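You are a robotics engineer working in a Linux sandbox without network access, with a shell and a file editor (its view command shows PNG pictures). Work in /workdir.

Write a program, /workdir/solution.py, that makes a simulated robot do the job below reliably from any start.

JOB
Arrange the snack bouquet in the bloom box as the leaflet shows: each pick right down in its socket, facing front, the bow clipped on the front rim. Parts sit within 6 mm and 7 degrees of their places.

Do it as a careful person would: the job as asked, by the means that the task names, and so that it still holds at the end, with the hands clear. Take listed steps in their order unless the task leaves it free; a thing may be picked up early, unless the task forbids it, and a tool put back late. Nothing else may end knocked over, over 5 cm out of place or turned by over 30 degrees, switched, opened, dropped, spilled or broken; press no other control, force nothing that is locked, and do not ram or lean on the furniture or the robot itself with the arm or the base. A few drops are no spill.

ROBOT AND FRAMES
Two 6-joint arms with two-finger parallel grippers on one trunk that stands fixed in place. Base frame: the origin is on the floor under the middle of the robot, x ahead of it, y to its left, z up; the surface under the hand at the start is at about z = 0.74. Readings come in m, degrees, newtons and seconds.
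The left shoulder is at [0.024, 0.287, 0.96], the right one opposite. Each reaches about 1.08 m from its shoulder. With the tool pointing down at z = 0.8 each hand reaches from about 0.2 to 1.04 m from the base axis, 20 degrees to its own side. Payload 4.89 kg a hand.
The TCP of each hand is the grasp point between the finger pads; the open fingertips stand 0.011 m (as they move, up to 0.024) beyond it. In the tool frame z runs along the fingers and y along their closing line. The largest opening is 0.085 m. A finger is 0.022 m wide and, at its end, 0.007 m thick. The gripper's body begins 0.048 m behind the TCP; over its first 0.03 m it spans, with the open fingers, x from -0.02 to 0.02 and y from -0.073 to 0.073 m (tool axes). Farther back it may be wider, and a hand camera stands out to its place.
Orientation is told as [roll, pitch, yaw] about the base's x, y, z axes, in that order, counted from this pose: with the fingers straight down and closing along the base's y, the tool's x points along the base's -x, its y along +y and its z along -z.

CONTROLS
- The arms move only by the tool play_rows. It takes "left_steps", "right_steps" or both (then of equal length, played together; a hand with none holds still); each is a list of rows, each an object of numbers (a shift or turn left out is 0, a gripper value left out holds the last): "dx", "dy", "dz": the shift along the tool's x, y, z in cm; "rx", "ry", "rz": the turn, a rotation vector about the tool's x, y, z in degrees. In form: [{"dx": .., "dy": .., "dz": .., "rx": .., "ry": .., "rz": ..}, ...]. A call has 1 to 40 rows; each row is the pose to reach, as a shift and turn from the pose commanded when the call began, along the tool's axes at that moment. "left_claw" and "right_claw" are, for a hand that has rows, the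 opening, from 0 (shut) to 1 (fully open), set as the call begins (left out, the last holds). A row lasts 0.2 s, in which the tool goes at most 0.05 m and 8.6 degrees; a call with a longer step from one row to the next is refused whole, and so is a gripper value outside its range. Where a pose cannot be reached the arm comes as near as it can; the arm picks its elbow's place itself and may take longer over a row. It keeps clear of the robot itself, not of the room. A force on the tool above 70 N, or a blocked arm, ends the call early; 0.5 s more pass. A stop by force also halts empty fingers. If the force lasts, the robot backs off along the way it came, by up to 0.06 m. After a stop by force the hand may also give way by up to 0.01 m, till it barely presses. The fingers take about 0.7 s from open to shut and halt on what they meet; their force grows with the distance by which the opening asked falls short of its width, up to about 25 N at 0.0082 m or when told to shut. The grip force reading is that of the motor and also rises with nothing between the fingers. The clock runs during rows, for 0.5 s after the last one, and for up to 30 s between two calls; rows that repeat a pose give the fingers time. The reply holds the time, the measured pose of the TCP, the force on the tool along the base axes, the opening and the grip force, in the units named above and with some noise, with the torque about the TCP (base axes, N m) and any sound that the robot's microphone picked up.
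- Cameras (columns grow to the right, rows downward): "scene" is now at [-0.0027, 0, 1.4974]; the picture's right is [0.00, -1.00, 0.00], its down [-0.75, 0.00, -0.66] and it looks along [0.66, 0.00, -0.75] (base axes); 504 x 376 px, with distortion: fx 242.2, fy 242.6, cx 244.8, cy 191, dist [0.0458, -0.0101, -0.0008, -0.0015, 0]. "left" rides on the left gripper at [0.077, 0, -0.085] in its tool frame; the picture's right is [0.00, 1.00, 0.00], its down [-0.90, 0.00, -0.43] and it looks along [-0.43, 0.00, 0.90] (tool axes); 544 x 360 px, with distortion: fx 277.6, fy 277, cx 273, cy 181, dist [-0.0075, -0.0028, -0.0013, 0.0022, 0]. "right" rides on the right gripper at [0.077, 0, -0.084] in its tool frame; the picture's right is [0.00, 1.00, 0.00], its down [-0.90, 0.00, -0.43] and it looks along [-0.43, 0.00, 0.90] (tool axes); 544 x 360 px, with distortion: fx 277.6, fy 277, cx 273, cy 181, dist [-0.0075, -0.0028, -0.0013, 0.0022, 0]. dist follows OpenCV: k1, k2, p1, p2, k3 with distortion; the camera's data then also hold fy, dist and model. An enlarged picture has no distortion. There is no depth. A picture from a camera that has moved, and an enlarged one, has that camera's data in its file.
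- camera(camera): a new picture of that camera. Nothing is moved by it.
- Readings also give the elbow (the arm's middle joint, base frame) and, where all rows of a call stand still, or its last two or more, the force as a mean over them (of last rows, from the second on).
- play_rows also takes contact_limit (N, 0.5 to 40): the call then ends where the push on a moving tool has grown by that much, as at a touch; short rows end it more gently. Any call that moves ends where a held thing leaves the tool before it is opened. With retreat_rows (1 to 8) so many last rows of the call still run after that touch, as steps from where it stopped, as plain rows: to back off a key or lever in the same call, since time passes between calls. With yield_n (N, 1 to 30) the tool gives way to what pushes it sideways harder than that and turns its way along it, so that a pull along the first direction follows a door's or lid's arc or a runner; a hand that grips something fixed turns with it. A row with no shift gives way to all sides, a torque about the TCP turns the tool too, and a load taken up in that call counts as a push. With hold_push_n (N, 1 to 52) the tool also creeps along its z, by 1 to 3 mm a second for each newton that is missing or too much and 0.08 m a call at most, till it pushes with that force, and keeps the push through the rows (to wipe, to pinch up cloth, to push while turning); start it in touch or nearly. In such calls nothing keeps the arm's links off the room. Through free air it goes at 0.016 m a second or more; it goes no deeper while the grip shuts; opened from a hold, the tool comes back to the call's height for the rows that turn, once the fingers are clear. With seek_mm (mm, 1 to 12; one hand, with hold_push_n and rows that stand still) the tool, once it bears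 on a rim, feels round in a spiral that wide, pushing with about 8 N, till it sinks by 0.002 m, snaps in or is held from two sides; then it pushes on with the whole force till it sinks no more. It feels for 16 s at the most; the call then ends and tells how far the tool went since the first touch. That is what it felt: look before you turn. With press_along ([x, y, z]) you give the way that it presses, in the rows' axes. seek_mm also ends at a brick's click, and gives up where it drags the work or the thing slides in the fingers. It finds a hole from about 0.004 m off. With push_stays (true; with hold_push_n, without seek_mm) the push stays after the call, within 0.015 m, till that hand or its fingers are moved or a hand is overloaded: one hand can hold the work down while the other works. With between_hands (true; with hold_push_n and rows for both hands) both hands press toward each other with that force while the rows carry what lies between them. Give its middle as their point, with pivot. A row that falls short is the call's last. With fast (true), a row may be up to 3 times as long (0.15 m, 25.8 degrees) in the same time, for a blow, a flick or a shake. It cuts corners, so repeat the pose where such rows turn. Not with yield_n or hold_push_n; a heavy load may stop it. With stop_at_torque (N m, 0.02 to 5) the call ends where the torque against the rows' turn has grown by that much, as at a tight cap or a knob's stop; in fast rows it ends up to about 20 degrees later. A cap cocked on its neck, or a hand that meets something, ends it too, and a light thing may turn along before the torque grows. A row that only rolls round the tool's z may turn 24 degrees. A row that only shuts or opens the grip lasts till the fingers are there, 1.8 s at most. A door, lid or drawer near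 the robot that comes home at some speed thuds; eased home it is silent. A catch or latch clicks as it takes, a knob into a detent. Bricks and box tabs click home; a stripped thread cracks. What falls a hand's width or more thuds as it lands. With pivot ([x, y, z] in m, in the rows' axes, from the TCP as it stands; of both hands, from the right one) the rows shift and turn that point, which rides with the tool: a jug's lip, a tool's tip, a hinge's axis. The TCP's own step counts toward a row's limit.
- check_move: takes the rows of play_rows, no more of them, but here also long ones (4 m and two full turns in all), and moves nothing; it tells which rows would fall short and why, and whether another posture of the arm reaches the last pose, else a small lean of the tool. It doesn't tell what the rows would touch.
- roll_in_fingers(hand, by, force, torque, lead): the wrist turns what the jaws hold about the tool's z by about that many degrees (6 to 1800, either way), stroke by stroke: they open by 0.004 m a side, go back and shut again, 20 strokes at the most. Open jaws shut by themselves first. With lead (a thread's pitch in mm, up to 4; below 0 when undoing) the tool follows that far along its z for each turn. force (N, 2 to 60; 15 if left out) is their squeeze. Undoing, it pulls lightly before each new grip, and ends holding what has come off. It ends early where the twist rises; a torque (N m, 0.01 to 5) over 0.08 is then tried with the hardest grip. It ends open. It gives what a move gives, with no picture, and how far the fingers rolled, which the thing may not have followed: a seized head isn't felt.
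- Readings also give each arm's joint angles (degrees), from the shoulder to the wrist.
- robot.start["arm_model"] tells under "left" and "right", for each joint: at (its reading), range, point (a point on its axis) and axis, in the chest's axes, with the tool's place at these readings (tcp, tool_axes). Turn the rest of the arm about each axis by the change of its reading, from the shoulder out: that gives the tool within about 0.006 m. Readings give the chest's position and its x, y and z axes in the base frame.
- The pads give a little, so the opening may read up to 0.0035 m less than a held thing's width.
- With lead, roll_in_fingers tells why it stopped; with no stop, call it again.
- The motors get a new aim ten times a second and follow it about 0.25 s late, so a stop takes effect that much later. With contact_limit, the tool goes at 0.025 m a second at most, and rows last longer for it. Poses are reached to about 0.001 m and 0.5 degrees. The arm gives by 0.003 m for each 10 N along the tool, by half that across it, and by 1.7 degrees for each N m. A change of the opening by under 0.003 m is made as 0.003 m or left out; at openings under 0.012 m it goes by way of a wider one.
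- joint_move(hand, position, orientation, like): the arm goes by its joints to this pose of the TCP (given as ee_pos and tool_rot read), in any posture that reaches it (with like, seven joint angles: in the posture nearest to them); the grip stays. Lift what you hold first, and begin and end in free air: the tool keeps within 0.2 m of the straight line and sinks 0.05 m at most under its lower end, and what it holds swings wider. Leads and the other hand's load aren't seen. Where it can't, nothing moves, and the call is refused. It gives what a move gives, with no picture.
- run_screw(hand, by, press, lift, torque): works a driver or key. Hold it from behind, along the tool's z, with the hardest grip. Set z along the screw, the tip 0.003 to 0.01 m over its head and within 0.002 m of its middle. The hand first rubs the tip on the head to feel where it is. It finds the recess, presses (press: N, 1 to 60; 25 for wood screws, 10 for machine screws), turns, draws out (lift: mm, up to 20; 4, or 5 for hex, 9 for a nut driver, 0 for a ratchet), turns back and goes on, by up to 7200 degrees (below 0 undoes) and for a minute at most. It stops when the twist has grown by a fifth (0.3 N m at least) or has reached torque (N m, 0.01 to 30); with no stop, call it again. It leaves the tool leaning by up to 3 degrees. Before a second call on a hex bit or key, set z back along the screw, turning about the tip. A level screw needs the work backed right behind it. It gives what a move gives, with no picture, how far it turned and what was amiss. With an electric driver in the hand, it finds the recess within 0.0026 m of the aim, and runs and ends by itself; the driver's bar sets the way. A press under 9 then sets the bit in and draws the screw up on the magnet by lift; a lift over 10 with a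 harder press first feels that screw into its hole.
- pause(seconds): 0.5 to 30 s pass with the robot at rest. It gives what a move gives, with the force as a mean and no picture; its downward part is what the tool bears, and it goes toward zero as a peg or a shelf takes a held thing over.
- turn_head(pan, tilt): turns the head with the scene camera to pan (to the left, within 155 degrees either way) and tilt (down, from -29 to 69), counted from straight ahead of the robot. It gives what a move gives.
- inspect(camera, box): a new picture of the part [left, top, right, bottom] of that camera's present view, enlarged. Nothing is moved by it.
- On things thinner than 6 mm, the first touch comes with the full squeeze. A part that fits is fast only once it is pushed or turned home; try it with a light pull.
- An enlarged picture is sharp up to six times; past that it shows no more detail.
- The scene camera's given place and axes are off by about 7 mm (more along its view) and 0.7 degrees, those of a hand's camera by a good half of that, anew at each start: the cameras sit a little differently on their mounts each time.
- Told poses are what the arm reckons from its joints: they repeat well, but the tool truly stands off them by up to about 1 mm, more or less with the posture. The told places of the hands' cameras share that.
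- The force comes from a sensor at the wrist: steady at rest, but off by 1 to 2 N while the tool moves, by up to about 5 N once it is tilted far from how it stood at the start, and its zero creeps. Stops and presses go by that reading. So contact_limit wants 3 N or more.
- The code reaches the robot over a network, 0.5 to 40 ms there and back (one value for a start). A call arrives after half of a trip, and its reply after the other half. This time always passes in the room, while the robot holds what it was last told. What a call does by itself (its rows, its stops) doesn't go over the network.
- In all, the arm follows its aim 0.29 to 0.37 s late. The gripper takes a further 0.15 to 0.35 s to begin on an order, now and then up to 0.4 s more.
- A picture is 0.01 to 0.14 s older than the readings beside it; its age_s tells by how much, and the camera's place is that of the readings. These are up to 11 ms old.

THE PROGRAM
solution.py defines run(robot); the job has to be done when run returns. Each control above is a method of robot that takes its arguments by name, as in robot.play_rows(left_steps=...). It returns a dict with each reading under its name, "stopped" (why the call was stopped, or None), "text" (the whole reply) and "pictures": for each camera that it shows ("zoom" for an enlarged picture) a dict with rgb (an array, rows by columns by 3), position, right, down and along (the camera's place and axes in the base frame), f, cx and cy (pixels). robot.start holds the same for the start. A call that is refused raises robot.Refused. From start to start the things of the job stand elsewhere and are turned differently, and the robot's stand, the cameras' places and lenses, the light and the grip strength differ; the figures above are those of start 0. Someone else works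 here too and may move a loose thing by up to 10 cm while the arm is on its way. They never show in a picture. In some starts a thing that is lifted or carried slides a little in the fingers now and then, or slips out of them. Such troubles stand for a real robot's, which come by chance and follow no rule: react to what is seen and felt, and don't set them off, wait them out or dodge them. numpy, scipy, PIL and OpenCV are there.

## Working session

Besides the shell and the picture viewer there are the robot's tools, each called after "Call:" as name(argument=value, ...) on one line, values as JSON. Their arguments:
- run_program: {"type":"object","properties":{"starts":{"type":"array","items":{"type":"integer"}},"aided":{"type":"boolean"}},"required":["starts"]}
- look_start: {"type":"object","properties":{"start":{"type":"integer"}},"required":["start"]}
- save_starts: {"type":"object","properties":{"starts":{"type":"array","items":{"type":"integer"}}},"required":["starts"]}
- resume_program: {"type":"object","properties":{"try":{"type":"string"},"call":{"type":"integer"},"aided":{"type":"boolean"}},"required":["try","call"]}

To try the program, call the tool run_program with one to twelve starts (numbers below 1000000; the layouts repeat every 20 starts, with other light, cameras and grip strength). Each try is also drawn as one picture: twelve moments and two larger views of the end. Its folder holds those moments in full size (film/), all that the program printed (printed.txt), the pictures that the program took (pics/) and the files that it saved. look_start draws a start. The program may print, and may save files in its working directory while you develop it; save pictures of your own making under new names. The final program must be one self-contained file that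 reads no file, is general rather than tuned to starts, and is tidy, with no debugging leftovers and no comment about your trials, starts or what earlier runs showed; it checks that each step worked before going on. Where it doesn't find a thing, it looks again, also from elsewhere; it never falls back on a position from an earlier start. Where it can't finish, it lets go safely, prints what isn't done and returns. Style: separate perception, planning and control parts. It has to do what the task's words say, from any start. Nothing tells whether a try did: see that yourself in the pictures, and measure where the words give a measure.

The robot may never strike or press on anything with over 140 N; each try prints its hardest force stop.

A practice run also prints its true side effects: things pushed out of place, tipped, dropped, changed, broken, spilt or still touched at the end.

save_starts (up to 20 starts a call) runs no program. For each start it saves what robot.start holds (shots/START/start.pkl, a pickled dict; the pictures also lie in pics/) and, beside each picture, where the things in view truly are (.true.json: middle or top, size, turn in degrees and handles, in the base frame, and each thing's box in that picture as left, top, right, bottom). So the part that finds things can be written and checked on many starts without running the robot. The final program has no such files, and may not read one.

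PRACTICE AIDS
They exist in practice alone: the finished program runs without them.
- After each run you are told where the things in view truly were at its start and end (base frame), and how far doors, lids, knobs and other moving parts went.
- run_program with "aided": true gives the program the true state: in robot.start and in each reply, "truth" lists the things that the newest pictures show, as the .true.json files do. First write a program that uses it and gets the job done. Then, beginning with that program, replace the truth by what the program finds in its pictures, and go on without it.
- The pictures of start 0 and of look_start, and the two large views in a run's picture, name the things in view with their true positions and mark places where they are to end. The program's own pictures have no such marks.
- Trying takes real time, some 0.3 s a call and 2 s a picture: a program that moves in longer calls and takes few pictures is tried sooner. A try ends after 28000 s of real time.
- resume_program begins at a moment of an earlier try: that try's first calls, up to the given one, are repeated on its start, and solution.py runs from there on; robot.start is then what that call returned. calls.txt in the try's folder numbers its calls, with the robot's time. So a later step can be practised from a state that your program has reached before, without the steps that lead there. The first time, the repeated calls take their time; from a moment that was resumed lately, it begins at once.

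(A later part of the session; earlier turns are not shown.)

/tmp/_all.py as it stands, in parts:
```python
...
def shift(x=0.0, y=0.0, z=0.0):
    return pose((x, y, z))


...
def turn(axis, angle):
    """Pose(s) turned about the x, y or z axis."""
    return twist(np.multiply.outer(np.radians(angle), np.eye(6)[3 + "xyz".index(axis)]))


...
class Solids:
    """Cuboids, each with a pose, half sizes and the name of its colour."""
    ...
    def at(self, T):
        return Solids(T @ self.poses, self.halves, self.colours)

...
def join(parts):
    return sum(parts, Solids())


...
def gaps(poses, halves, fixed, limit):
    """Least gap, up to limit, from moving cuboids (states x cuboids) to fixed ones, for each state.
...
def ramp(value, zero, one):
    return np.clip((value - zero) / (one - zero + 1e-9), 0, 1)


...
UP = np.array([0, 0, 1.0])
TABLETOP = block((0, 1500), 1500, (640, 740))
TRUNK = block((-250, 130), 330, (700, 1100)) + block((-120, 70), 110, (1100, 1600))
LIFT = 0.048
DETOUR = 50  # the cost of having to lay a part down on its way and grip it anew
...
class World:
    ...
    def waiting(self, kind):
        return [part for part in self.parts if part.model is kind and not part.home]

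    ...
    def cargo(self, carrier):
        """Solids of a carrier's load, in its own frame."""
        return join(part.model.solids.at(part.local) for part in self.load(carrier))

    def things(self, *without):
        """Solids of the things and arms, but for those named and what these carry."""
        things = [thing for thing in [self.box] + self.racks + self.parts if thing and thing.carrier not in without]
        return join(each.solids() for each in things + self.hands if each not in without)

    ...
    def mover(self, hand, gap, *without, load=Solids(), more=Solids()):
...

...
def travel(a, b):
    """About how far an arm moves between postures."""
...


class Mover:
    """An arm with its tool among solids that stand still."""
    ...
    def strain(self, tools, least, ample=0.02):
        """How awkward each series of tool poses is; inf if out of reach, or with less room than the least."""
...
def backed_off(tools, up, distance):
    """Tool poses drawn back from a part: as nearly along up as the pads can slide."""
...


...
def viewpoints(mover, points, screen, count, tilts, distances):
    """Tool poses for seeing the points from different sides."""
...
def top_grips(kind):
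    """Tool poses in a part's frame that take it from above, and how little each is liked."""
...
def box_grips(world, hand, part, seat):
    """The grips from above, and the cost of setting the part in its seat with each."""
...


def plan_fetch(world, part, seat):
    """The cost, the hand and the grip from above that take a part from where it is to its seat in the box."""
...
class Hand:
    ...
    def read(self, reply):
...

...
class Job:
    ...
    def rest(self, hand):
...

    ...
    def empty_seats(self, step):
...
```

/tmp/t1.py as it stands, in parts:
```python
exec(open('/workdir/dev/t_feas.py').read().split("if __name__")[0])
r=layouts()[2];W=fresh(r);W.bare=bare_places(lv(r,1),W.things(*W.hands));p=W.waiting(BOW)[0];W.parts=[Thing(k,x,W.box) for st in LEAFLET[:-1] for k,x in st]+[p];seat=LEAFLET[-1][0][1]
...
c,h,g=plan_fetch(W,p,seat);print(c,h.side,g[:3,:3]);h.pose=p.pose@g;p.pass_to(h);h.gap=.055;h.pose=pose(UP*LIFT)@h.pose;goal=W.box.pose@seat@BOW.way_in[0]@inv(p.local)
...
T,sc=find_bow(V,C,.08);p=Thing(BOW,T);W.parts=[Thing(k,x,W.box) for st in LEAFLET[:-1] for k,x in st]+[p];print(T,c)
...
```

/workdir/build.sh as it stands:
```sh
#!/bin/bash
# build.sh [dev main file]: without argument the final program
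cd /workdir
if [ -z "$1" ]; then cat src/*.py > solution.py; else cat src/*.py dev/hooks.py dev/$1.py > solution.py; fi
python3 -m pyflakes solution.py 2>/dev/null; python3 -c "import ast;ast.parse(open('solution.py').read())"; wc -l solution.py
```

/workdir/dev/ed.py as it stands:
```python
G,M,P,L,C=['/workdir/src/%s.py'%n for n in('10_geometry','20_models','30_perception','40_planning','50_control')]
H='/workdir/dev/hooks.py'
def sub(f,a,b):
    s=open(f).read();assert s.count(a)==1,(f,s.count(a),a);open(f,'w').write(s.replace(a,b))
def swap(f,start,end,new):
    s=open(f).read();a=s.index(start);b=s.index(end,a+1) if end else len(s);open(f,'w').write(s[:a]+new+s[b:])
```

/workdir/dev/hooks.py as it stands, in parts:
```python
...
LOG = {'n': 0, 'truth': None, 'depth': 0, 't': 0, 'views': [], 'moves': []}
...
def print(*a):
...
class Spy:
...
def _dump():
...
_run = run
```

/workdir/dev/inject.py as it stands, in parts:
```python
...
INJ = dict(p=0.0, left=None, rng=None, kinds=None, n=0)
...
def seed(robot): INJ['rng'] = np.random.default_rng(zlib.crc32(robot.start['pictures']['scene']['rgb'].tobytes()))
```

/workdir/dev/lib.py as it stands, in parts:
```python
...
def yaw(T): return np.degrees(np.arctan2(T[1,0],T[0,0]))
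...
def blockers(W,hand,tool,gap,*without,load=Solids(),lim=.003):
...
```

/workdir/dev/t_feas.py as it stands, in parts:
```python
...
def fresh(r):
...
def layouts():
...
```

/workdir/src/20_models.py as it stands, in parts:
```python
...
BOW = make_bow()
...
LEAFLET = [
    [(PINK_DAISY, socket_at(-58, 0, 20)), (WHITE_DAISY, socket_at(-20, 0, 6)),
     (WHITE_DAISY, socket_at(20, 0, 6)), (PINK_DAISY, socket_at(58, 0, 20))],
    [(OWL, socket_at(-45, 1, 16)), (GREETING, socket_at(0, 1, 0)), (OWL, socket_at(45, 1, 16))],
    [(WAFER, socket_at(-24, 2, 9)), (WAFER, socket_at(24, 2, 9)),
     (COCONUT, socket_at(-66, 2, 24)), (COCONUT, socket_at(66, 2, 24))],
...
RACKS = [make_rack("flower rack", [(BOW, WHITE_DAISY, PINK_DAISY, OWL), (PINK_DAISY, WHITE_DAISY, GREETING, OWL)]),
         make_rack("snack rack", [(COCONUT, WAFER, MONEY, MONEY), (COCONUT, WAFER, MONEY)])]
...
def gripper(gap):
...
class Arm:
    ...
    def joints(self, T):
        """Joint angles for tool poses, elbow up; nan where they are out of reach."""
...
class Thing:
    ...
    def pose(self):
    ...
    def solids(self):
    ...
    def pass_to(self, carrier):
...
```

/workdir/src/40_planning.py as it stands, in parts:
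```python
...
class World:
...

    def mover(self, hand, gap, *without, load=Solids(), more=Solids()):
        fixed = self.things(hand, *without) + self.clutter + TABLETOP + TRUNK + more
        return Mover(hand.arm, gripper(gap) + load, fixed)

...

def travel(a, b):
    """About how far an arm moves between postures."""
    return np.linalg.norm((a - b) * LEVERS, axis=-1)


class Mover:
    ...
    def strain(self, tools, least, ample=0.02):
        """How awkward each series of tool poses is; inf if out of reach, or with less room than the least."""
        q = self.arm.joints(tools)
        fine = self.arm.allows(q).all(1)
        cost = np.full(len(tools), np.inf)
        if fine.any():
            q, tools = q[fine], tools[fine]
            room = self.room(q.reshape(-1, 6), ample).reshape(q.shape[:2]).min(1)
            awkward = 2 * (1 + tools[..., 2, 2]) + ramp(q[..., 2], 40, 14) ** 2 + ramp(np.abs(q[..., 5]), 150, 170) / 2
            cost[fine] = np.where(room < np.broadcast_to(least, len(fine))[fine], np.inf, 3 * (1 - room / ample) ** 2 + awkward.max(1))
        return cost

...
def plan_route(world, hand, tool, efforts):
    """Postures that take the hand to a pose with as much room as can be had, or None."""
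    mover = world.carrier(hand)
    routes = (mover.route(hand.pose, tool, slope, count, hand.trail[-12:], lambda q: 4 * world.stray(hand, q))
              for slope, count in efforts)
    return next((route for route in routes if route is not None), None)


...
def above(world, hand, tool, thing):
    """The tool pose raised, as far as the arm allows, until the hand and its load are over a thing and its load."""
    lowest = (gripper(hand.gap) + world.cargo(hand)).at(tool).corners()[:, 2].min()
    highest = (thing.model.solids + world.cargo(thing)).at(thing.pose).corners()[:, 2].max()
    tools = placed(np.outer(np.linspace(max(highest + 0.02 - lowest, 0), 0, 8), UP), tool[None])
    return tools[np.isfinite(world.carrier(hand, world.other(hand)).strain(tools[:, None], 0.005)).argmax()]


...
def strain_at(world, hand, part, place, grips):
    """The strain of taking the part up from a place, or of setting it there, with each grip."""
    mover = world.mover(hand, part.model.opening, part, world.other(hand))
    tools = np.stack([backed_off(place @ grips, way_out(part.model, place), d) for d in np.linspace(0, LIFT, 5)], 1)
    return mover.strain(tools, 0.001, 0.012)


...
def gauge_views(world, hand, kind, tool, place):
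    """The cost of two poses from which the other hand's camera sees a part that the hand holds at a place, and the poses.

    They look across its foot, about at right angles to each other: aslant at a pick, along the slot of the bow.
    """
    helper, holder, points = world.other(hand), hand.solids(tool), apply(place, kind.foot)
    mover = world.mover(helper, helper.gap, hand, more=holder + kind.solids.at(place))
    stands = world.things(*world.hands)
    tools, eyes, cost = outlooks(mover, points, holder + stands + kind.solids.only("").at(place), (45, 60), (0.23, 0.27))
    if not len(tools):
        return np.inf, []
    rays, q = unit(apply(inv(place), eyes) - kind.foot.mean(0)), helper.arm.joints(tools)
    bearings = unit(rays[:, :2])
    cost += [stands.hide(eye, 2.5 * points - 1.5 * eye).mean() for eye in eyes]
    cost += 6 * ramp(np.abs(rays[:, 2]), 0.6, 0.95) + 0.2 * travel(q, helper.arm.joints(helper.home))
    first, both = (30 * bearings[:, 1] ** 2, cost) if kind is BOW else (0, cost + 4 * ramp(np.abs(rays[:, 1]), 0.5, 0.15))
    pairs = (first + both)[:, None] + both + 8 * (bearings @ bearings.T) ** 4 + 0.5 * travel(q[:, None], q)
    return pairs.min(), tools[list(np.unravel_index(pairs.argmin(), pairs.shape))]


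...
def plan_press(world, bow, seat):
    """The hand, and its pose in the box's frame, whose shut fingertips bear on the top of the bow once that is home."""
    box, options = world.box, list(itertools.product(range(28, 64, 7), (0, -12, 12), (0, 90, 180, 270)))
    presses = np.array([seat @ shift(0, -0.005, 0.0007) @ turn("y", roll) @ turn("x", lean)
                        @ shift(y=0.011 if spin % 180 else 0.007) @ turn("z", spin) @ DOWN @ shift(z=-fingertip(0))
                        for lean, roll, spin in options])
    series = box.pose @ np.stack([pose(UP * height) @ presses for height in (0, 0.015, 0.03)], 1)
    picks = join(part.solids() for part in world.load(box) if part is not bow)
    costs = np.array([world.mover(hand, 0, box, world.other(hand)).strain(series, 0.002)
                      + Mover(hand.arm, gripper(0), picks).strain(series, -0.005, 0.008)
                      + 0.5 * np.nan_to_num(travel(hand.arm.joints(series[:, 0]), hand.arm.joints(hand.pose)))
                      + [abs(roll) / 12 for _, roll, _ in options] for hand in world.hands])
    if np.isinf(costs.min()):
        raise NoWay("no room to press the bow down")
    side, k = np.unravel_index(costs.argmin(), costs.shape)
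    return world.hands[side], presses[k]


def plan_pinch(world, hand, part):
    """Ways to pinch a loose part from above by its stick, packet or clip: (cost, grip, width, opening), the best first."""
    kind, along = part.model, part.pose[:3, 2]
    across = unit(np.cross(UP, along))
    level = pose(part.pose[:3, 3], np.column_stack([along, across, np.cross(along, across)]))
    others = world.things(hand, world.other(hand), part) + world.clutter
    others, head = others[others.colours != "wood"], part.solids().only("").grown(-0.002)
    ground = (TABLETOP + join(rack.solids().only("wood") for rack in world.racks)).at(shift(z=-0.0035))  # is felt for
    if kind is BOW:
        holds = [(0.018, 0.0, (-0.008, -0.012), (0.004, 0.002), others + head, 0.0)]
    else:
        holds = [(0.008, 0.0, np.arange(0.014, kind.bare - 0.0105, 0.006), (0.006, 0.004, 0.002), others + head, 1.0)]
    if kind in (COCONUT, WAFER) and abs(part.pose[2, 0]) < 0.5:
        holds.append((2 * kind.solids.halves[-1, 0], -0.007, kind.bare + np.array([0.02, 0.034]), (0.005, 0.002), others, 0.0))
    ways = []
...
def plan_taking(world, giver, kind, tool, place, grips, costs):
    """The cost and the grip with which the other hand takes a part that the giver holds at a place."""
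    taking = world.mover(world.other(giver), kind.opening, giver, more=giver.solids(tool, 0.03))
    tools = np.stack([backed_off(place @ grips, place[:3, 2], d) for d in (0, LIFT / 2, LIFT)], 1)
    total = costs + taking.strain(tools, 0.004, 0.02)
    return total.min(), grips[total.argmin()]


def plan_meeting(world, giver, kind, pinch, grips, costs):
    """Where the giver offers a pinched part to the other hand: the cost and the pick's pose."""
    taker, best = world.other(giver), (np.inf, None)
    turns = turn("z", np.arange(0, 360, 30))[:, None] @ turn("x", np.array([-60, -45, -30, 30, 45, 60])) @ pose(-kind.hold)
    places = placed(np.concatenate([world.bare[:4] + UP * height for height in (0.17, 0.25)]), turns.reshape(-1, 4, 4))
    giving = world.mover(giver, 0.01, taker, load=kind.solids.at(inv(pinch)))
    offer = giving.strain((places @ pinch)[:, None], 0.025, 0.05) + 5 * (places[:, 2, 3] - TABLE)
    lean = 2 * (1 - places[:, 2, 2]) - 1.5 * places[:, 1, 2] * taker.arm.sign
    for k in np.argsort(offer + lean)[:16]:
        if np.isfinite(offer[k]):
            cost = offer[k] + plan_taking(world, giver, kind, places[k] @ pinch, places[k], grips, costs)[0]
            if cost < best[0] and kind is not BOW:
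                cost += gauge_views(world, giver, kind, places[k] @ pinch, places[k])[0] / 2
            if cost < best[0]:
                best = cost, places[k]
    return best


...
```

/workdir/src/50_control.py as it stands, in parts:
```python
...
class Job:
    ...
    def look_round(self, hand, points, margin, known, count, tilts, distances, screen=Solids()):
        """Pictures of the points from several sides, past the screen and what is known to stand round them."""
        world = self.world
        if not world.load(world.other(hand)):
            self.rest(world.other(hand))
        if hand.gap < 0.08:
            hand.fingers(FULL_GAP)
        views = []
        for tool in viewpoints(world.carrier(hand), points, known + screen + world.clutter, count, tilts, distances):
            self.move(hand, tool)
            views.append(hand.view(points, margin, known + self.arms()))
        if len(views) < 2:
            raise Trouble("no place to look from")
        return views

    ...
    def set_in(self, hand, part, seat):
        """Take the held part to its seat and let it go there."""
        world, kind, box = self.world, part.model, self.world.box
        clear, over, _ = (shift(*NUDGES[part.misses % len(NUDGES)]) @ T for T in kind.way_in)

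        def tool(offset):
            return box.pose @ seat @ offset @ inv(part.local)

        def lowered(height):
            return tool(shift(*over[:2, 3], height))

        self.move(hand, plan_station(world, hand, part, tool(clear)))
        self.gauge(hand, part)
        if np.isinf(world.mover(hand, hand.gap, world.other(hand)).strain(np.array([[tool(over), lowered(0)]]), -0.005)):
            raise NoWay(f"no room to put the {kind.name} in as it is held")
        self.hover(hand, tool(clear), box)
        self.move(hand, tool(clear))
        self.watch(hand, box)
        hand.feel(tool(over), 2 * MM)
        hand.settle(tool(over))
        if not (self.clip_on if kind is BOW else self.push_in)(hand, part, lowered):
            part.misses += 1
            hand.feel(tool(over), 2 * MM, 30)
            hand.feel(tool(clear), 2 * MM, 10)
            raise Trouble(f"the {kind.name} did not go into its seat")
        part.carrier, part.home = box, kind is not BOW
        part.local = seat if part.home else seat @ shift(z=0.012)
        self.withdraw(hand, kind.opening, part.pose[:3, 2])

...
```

```bash
cd /workdir && head -4 /tmp/t1.py > /tmp/t2.py && cat >> /tmp/t2.py <<'EOF'
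for d in (0,.02,.048): T=pose(-UP*d)@h.pose;print(T[:3,3],h.arm.joints(T))
p.pass_to(W.racks[0]);p.local=RACKS[0][1][0][1];h.pose=h.home
G,_=top_grips(BOW);h=W.hands[1]
for k in range(6,len(G),14):
    for kk in (k,k+1): print(h.side,kk//14*7,blockers(W,h,p.pose@G[kk],.072,p,lim=.002),'|',blockers(W,h,pose(UP*LIFT)@p.pose@G[kk],.072,p,lim=.002),'|',blockers(W,h,W.box.pose@seat@G[kk],.072,p,lim=.002))
EOF
python3 /tmp/t2.py
```

```text
box [ 0.56 -0.04  0.74] -61.66722583436332
9.29032221220763 left [[ 0.17  0.98 -0.12]
 [ 0.56 -0.    0.83]
 [ 0.81 -0.21 -0.55]]
[ 0.55 -0.21  0.83] [  52.92   55.25   87.14  188.89  127.4  -164.41]
[ 0.55 -0.21  0.81] [  52.92   57.42   86.61  190.51  127.4  -164.41]
[ 0.55 -0.21  0.78] [  52.92   60.52   85.62  192.63  127.4  -164.41]
right 0 pink daisy@bloom:-12 | pink daisy@bloom:-0 | white daisy@bloom:-0 white daisy@bloom:-0 greeting@bloom:-0
right 0 pink daisy@bloom:-12 | pink daisy@bloom:-0 | reach [ 24.  25. 113. 138.  90. 176.]
right 7 pink daisy@bloom:-17 | pink daisy@bloom:-1 | white daisy@bloom:2 white daisy@bloom:2
right 7 pink daisy@bloom:-17 | pink daisy@bloom:-1 | reach [ 24.  24. 119. 150.  89. 175.]
right 14 bloom box:1 pink daisy@bloom:-20 | pink daisy@bloom:-2 | 
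right 14 bloom box:1 pink daisy@bloom:-20 | pink daisy@bloom:-2 | reach [ 23.  24. 124. 162.  89. 175.]
right 21 bloom box:1 pink daisy@bloom:-17 | pink daisy@bloom:-4 | 
right 21 bloom box:1 pink daisy@bloom:-17 | pink daisy@bloom:-4 | reach [ 23.  25. 129. 175.  88. 175.]
right 28 bloom box:-0 pink daisy@bloom:-14 | pink daisy@bloom:-6 | 
right 28 bloom box:-0 pink daisy@bloom:-14 | pink daisy@bloom:-6 | reach [ 23.  27. 133. 188.  87. 175.]
right 35 bloom box:-3 pink daisy@bloom:-9 | pink daisy@bloom:-7 | 
right 35 bloom box:-3 pink daisy@bloom:-9 | pink daisy@bloom:-7 | reach [ 22.  31. 136. 202.  87. 175.]
right 42 bloom box:-4 pink daisy@bloom:-4 | pink daisy@bloom:-7 | reach [ 22.  37. 138. 217.  86.  -5.]
right 42 bloom box:-4 pink daisy@bloom:-4 | pink daisy@bloom:-7 | reach [ 22.  37. 138. 217.  86. 175.]
right 49 reach [ 20.  44. 134. 221. 115.  24.] | pink daisy@bloom:-6 | reach [ 22.  43. 139. 231.  85.  -4.]
right 49 reach [  20.   44.  134.  221.  115. -156.] | pink daisy@bloom:-6 | reach [ 22.  43. 139. 231.  85. 176.]
right 56 reach [ 22.  50. 133. 232. 119.  22.] | reach [ 22.  41. 135. 226. 119.  22.] | reach [ 21.  50. 139. 245.  84.  -4.]
right 56 reach [  22.   50.  133.  232.  119. -158.] | reach [  22.   41.  135.  226.  119. -158.] | reach [ 21.  50. 139. 245.  84. 176.]
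```

```bash
cd /workdir && cat > /tmp/e5.py <<'EOF'
import sys; sys.path.insert(0,'/workdir/dev')
from ed import *
swap(L,'    def mover(self','def travel(','''    def mover(self, hand, gap, *without, load=Solids(), other=None):
        """A hand's arm among the things on the table and the solids of the other arm, which is at rest if none are given."""
        other = self.other(hand).solids(self.other(hand).home) if other is None else other
        fixed = self.things(*self.hands, *without) + other + self.clutter + TABLETOP + TRUNK
        return Mover(hand.arm, gripper(gap) + load, fixed)

    def carrier(self, hand):
        """The mover for a hand with what it holds, once the other arm is at rest."""
        return self.mover(hand, hand.gap, load=self.cargo(hand))

    def as_it_is(self, hand):
        """The mover for a hand with what it holds, with the other arm where it is now."""
        other = self.other(hand)
        return self.mover(hand, hand.gap, load=self.cargo(hand), other=other.solids() + self.cargo(other).at(other.pose))


''')
sub(L,'    mover = world.carrier(hand)\n','    mover = world.as_it_is(hand)\n')
s=open(L).read().replace('world.carrier(hand, world.other(hand))','world.carrier(hand)');open(L,'w').write(s)
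sub(L,'part.model.opening, part, world.other(hand))','part.model.opening, part)')
sub(L,'helper.gap, hand, more=holder','helper.gap, other=holder')
sub(L,'world.mover(hand, 0, box, world.other(hand))','world.mover(hand, 0, box)')
sub(L,'kind.opening, giver, more=giver','kind.opening, other=giver')
sub(L,'world.mover(giver, 0.01, taker, load','world.mover(giver, 0.01, load')
sub(L,'    others = world.things(hand, world.other(hand), part) + world.clutter\n','    others = world.things(*world.hands, part) + world.clutter + TRUNK + world.other(hand).solids(world.other(hand).home)\n')
sub(C,'viewpoints(world.carrier(hand),','viewpoints(world.as_it_is(hand),')
sub(C,'world.mover(hand, hand.gap, world.other(hand))','world.mover(hand, hand.gap)')
EOF
python3 /tmp/e5.py; python3 /tmp/t1.py | head -23; python3 dev/t_feas.py
```

```text
box [ 0.56 -0.04  0.74] -61.66722583436332
9.29032221220763 left [[ 0.17  0.98 -0.12]
 [ 0.56 -0.    0.83]
 [ 0.81 -0.21 -0.55]]
station [ 0.39 -0.26  0.89] [ 54.32  41.69 107.14 205.64  91.93 166.88] 
   (0.15, 120) 2 0.0
   (0.1, 300) 2 0.0
   (0.1, 300) 2 0.0
   (0.05, 400) 2 0.0
   (0, 400) 2 0.0
   (0, 400) 2 0.0
above [ 0.47 -0.09  1.06] [ 57.24  27.88  81.93 104.38 146.67 -97.89] 
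   (0.15, 120) 2 0.0
   (0.1, 300) 2 0.0
   (0.1, 300) 2 0.0
   (0.05, 400) 2 0.0
   (0, 400) 2 0.0
   (0, 400) 2 0.0
goal [ 0.47 -0.09  0.81] [ 57.24  46.95  92.09 133.61 146.67 -97.89] bloom box:15 white daisy@bloom:17 white daisy@bloom:17
   (0.15, 120) 3 0.0
   (0.1, 300) 3 0.1
   (0.1, 300) 3 0.0
   (0.05, 400) 2 0.0
 0 r1.7 r1.6 r3.2 r5.0 r2.0 r1.9 r2.6 l2.2 l2.4 l1.1 l1.3 l1.1 l1.2 l1.3 r3.2 0.5
 1 r1.0 r1.1 r2.5 r3.2 r1.2 r1.0 r1.3 l2.4 l2.4 l1.3 l1.5 l1.4 l1.3 l1.7 r2.7 0.6
 2 r1.1 r1.2 r2.6 r3.4 r1.4 r1.2 r1.5 l2.2 l2.3 l2.3 r1.6 l1.3 l1.1 l1.6 l9.3 0.6
 3 r2.0 r1.2 r2.7 r3.4 r1.5 r1.3 r1.5 l2.3 l2.4 l1.2 l1.3 l1.3 l1.3 l2.0 r2.8 0.5
 5 r1.1 r1.2 r2.6 r3.3 r1.4 r1.2 r1.4 l2.2 l2.3 l1.1 l1.2 l1.2 l1.2 l1.3 r4.1 0.6
 7 r1.2 r1.1 r2.5 r3.3 r1.3 r1.1 r1.4 l2.3 l2.4 XXXX l1.2 l1.3 l1.2 l1.5 r2.7 0.5
 8 r1.5 r1.2 r2.7 r3.3 r1.5 r1.3 r1.5 l2.4 l2.5 l1.4 l1.4 l1.3 l1.3 l1.4 r2.7 0.5
 9 r2.6 r1.1 r2.6 r3.3 r1.4 r1.2 r1.4 l2.6 l2.7 l2.5 l1.5 r2.5 l1.9 l1.8 r2.7 0.6
11 r1.1 r1.1 r2.7 r3.2 r1.4 r1.2 r1.4 l2.5 l2.5 l1.3 r1.7 l1.4 l1.4 l2.3 r2.6 0.5
12 r1.1 r1.2 r2.6 r4.4 r1.4 r1.2 r1.4 l2.4 l2.4 l1.6 l1.3 l1.5 l1.3 l1.4 r3.0 0.6
14 r1.3 r1.3 r2.8 r3.5 r1.6 r1.4 r1.7 l2.4 l2.5 l1.3 l1.8 l1.4 l1.3 l1.5 r2.9 0.5
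15 r1.0 r1.1 r2.5 r3.2 r1.3 r1.1 r1.3 l2.1 l2.1 l0.9 l1.0 l1.0 l1.0 l1.1 r2.8 0.6
16 r0.9 r1.0 r2.5 r3.1 r1.3 r1.1 r1.3 l2.3 l2.4 l1.2 l1.5 l1.3 l1.3 l1.4 r2.6 0.5
```

```bash
cd /workdir && cat > /tmp/t2.py <<'EOF'
exec(open('/workdir/dev/t_feas.py').read().split("if __name__")[0])
r=layouts()[7];W=fresh(r);print(r,W.box.pose[:3,3],yaw(W.box.pose),[(x.pose[:2,3],yaw(x.pose)) for x in W.racks])
for kind,seat in sum(LEAFLET,[])[:10]:
    c,h,g,p=min(((*plan_fetch(W,p,seat),p) for p in W.waiting(kind)),key=lambda x:x[0])
    if np.isinf(c): break
    p.carrier,p.local,p.home=W.box,seat,True
G,_=top_grips(kind)
for k,g in enumerate(G):
    print(k//2*7-42,' | '.join(blockers(W,h,backed_off(W.box.pose@seat@g,(W.box.pose@seat)[:3,2],d),kind.opening,p,lim=.001) for h in W.hands for d in (0,LIFT)))
EOF
python3 /tmp/t2.py | cut -c1-230
```

```text
/workdir/runs/024_start7 [0.62 0.09 0.74] -76.3071634404192 [(array([ 0.56, -0.19]), np.float64(-104.15030109105967)), (array([0.63, 0.3 ]), np.float64(-94.59960821126613))]
-42 coconut@snack:-4 |  | reach [ 52.  nan  nan  nan 136. 153.] | reach [ 53.  nan  nan  nan 135. 154.]
-42 coconut@snack:-4 |  | reach [ 52.  nan  nan  nan 136. -27.] | reach [ 53.  nan  nan  nan 135. -26.]
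-35 money@snack:0 |  | reach [ 52.  nan  nan  nan 133. 147.] | reach [ 53.  nan  nan  nan 132. 147.]
-35 money@snack:0 |  | reach [ 52.  nan  nan  nan 133. -33.] | reach [ 53.  nan  nan  nan 132. -33.]
-28 money@snack:-2 |  | reach [ 51.  nan  nan  nan 129. 141.] | reach [ 52.  nan  nan  nan 128. 142.]
-28 money@snack:-2 |  | reach [ 51.  nan  nan  nan 129. -39.] | reach [ 52.  nan  nan  nan 128. -38.]
-21 money@snack:-5 |  | reach [ 50.  nan  nan  nan 125. 136.] | reach [ 51.  nan  nan  nan 124. 137.]
-21 money@snack:-5 |  | reach [ 50.  nan  nan  nan 125. -44.] | reach [ 51.  nan  nan  nan 124. -43.]
-14 money@snack:-8 |  | reach [ 49.  nan  nan  nan 120. 132.] | reach [ 50.  nan  nan  nan 120. 133.]
-14 money@snack:-8 |  | reach [ 49.  nan  nan  nan 120. -48.] | reach [ 50.  nan  nan  nan 120. -47.]
-7 money@snack:-11 |  | reach [ 47.  nan  nan  nan 115. 128.] | reach [ 48.  nan  nan  nan 115. 129.]
-7 money@snack:-11 |  | reach [ 47.  nan  nan  nan 115. -52.] | reach [ 48.  nan  nan  nan 115. -51.]
0 money@snack:-14 |  | money@snack:-14 | reach [ 47.  nan  nan  nan 110. 126.]
0 money@snack:-14 |  | money@snack:-14 | reach [ 47.  nan  nan  nan 110. -54.]
7 money@snack:-17 |  | money@snack:-17 | reach [ 45.  69.   8.  67. 104. 123.]
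7 money@snack:-17 |  | money@snack:-17 | reach [ 45.  69.   8.  67. 104. -57.]
14 money@snack:-17 |  | money@snack:-17 | 
14 money@snack:-17 |  | money@snack:-17 | 
21 money@snack:-16 |  | money@snack:-16 | 
21 money@snack:-16 |  | money@snack:-16 | 
28 money@snack:-9 | money@snack:1 | money@snack:-9 | money@snack:1
28 money@snack:-9 | money@snack:1 | money@snack:-9 | money@snack:1
35 money@snack:-3 | money@snack:-0 | money@snack:-3 | money@snack:-0
35 money@snack:-3 | money@snack:-0 | money@snack:-3 | money@snack:-0
42 wafer@bloom:-0 | money@snack:-1 | wafer@bloom:-0 | money@snack:-1
42 wafer@bloom:-0 | money@snack:-1 | wafer@bloom:-0 | money@snack:-1
```

```bash
cd /workdir && python3 - <<'EOF'
import sys; sys.path.insert(0,'/workdir/dev')
from ed import *
sub(L,'    return mover.strain(tools, 0.001, 0.012)\n','    return mover.strain(tools, -0.003, 0.012)\n')
sub(L,'''            cost[fine] = np.where(room < np.broadcast_to(least, len(fine))[fine], np.inf, 3 * (1 - room / ample) ** 2 + awkward.max(1))
''','''            cramped = 3 * (1 - room / ample) ** 2 + 5 * ramp(room, 0.0015, 0.0005) + 15 * ramp(room, 0.0005, -0.004)
            cost[fine] = np.where(room < np.broadcast_to(least, len(fine))[fine], np.inf, cramped + awkward.max(1))
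''')
EOF
grep -l find_again runs/*/log.txt | while read f; do echo $f; grep -B3 -A6 'find_again' $f | grep -v route | cut -c1-140 | head -14; done | head -70
cat > dev/t_moved.py <<'EOF'
"""feasibility with a stand moved at random"""
exec(open('/workdir/dev/t_feas.py').read().split("if __name__")[0])
rng=np.random.default_rng(int(sys.argv[1]));n=bad=0
for s,r in layouts().items():
  for rep in range(int(sys.argv[2])):
    W=fresh(r);st=[W.box]+W.racks;i=rng.integers(3);S=st[i];T0=S.local
    for _ in range(99):
        a=rng.uniform(0,6.3);d=rng.uniform(.03,.1);S.local=shift(d*np.cos(a),d*np.sin(a))@T0@turn('z',rng.uniform(-15,15))
        b=(S.model.solids+W.cargo(S)).at(S.pose)
        if gaps(b.poses[None],b.halves,W.things(S,*W.hands)+W.clutter,.05)[0]>.008: break
    out=[]
    for step in LEAFLET:
        for kind,seat in step:
            c,h,g,p=min(((*plan_fetch(W,p,seat),p) for p in W.waiting(kind)),key=lambda x:x[0])
            if c>DETOUR: out.append('%s:%s'%(kind.name,'detour' if np.isfinite(c) else 'BOX' if min(box_grips(W,h,p,seat)[1].min() for h in W.hands)==np.inf else 'RACK'))
            p.carrier,p.local,p.home=W.box,seat,True
    n+=1;bad+=any('detour' not in o for o in out)
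    if out: print(s,S.model.name,((S.local-T0)[:2,3]*1000).round(),out,flush=True)
print(bad,'of',n)
EOF
(python3 dev/t_moved.py 1 6 > /tmp/a.txt & python3 dev/t_moved.py 2 6 > /tmp/b.txt; wait); cat /tmp/a.txt /tmp/b.txt
```

```text
runs/016_start0/log.txt
  256 c112    EXC in set_in Moved the bloom box is not where it was
bow: the bloom box is not where it was
  257 c113   closed right 57.0 24.9 [-0.2, 0.2, 0.7]
  257 c113   find_again bloom box
  257 c113    park left
  257 c113    park right
  262 c116    find_stand v36-36 bloom box -> (<[692. -30. 740.] 37> 0.519) 
  276 c122    find_stand v37-39 bloom box -> (<[703. -21. 740.] 38> 0.498) 
  276 c122    fit v37-39 -> Fit([702.73 -20.89 740.  ] 38.3 sh 0.89 n 1628) 
  276 c122   set_in right bow
runs/016_start12/log.txt
  537 c224    EXC in set_in Moved the bloom box is not where it was
bow: the bloom box is not where it was
  538 c225   closed right 57.0 30.5 [0.0, -0.9, -0.1]
  538 c225   find_again bloom box
  538 c225    park left
  538 c225    park right
  543 c228    find_stand v60-60 bloom box -> (<[590. -16. 740.] 139> 0.631) 
  568 c239    find_stand v61-63 bloom box -> (<[579. -14. 740.] 138> 0.536) 
  568 c239    fit v61-63 -> Fit([579.27 -14.6  740.  ] 137.7 sh 0.86 n 1492) 
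runs/016_start14/log.txt
  719 c277    EXC in set_in Moved the bloom box is not where it was
bow: the bloom box is not where it was
  720 c278   closed right 52.1 27.6 [0.3, -0.3, -1.5]
  720 c278   find_again bloom box
  720 c278    park left
  720 c278    park right
  726 c281    find_stand v85-85 bloom box -> (<[716.  43. 740.] 76> 0.432) 
  741 c287    find_stand v86-88 bloom box -> (<[699.  39. 740.] 78> 0.504) 
  741 c287    fit v86-88 -> Fit([698.82  38.51 740.  ] 78.0 sh 0.88 n 1652) 
  741 c287   set_in right bow
runs/016_start16/log.txt
  362 c158    EXC in set_in Moved the bloom box is not where it was
bow: the bloom box is not where it was
  364 c159   closed right 56.800000000000004 41.4 [-0.5, -0.4, 0.0]
  364 c159   find_again bloom box
  364 c159    park left
  364 c159    park right
  367 c162    find_stand v48-48 bloom box -> (<[455.  54. 740.] -11> 0.148) 
  386 c169    find_stand v49-51 bloom box -> (<[404.  51. 740.] -11> 0.598) 
  386 c169    fit v49-51 -> Fit([401.38  51.22 740.  ] -10.9 sh 0.90 n 1622) 
  386 c169   set_in right bow
runs/016_start2/log.txt
  253 c114    EXC in set_in Moved the bloom box is not where it was
bow: the bloom box is not where it was
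  254 c115   closed right 56.599999999999994 23.2 [-2.0, -0.8, -3.8]
  254 c115   find_again bloom box
  254 c115    park left
  254 c115    park right
  258 c118    find_stand v36-36 bloom box -> (<[ 633. -214.  740.] -7> 0.038) 
  270 c124    find_stand v37-39 bloom box -> (<[ 577. -258.  740.] -1> 0.022) 
  270 c124    fit v37-39 -> Fit([ 577.57 -258.07  740.  ] -2.2 sh 0.01 n 14) 
  270 c124    EXC in find_again Moved the bloom box is not where it was
bow: the bloom box is not where it was
  273 c125   closed right 56.599999999999994 22.9 [-0.1, 0.0, -10.2]
  273 c125   find_again bloom box
  273 c125    park left
runs/016_start3/log.txt
  257 c112    EXC in set_in Moved the bloom box is not where it was
bow: the bloom box is not where it was
  258 c113   closed right 53.6 33.2 [0.3, -0.2, -7.7]
  258 c113   find_again bloom box
  258 c113    park left
  258 c113    park right
  263 c116    find_stand v36-36 bloom box -> (<[ 714. -184.  740.] -140> 0.116) 
  274 c122    find_stand v37-39 bloom box -> (<[ 661. -304.  740.] 164> 0.015) 
  274 c122    fit v37-39 -> Fit([ 660.14 -304.63  740.  ] 164.6 sh 0.00 n 7) 
  274 c122    EXC in find_again Moved the bloom box is not where it was
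bow: the bloom box is not where it was
2 bloom box [-86. -46.] ['bow:RACK']
5 flower rack [22. 25.] ['bow:detour']
1 of 78
5 snack rack [ 52. -46.] ['pink daisy:BOX']
9 bloom box [34. 21.] ['pink daisy:detour']
9 bloom box [47. 18.] ['pink daisy:BOX']
12 bloom box [64. 22.] ['pink daisy:BOX']
15 bloom box [34. 62.] ['pink daisy:BOX']
4 of 78
```

```bash
cd /workdir && cat dev/inject.py > dev/main_stress.py && cat >> dev/main_stress.py <<'EOF'
_attempt = Job.attempt
def _at(s, *a):
    if LOG['t'] > 2800: raise RuntimeError('time cap')
    return _attempt(s, *a)
Job.attempt = _at
def run(robot):
    t0 = time.process_time(); seed(robot); INJ.update(n=3, p=0.08, kinds={'bow': 0.6})
    try: _run(Spy(robot))
    except Exception: traceback.print_exc(file=_logf); _print('CRASH')
    _dump()
    print('END', [k.name for st in LEAFLET for k, _ in JOB.empty_seats(st)], 'cpu %.0f' % (time.process_time() - t0))
EOF
./build.sh main_stress; rm -rf dev/src_run025; cp -r src dev/src_run025; df -h /workdir | tail -1; du -sh runs
```

```text
2076 solution.py
/dev/vda        252G  2.8G   79G   4% /
1.3G	runs
```

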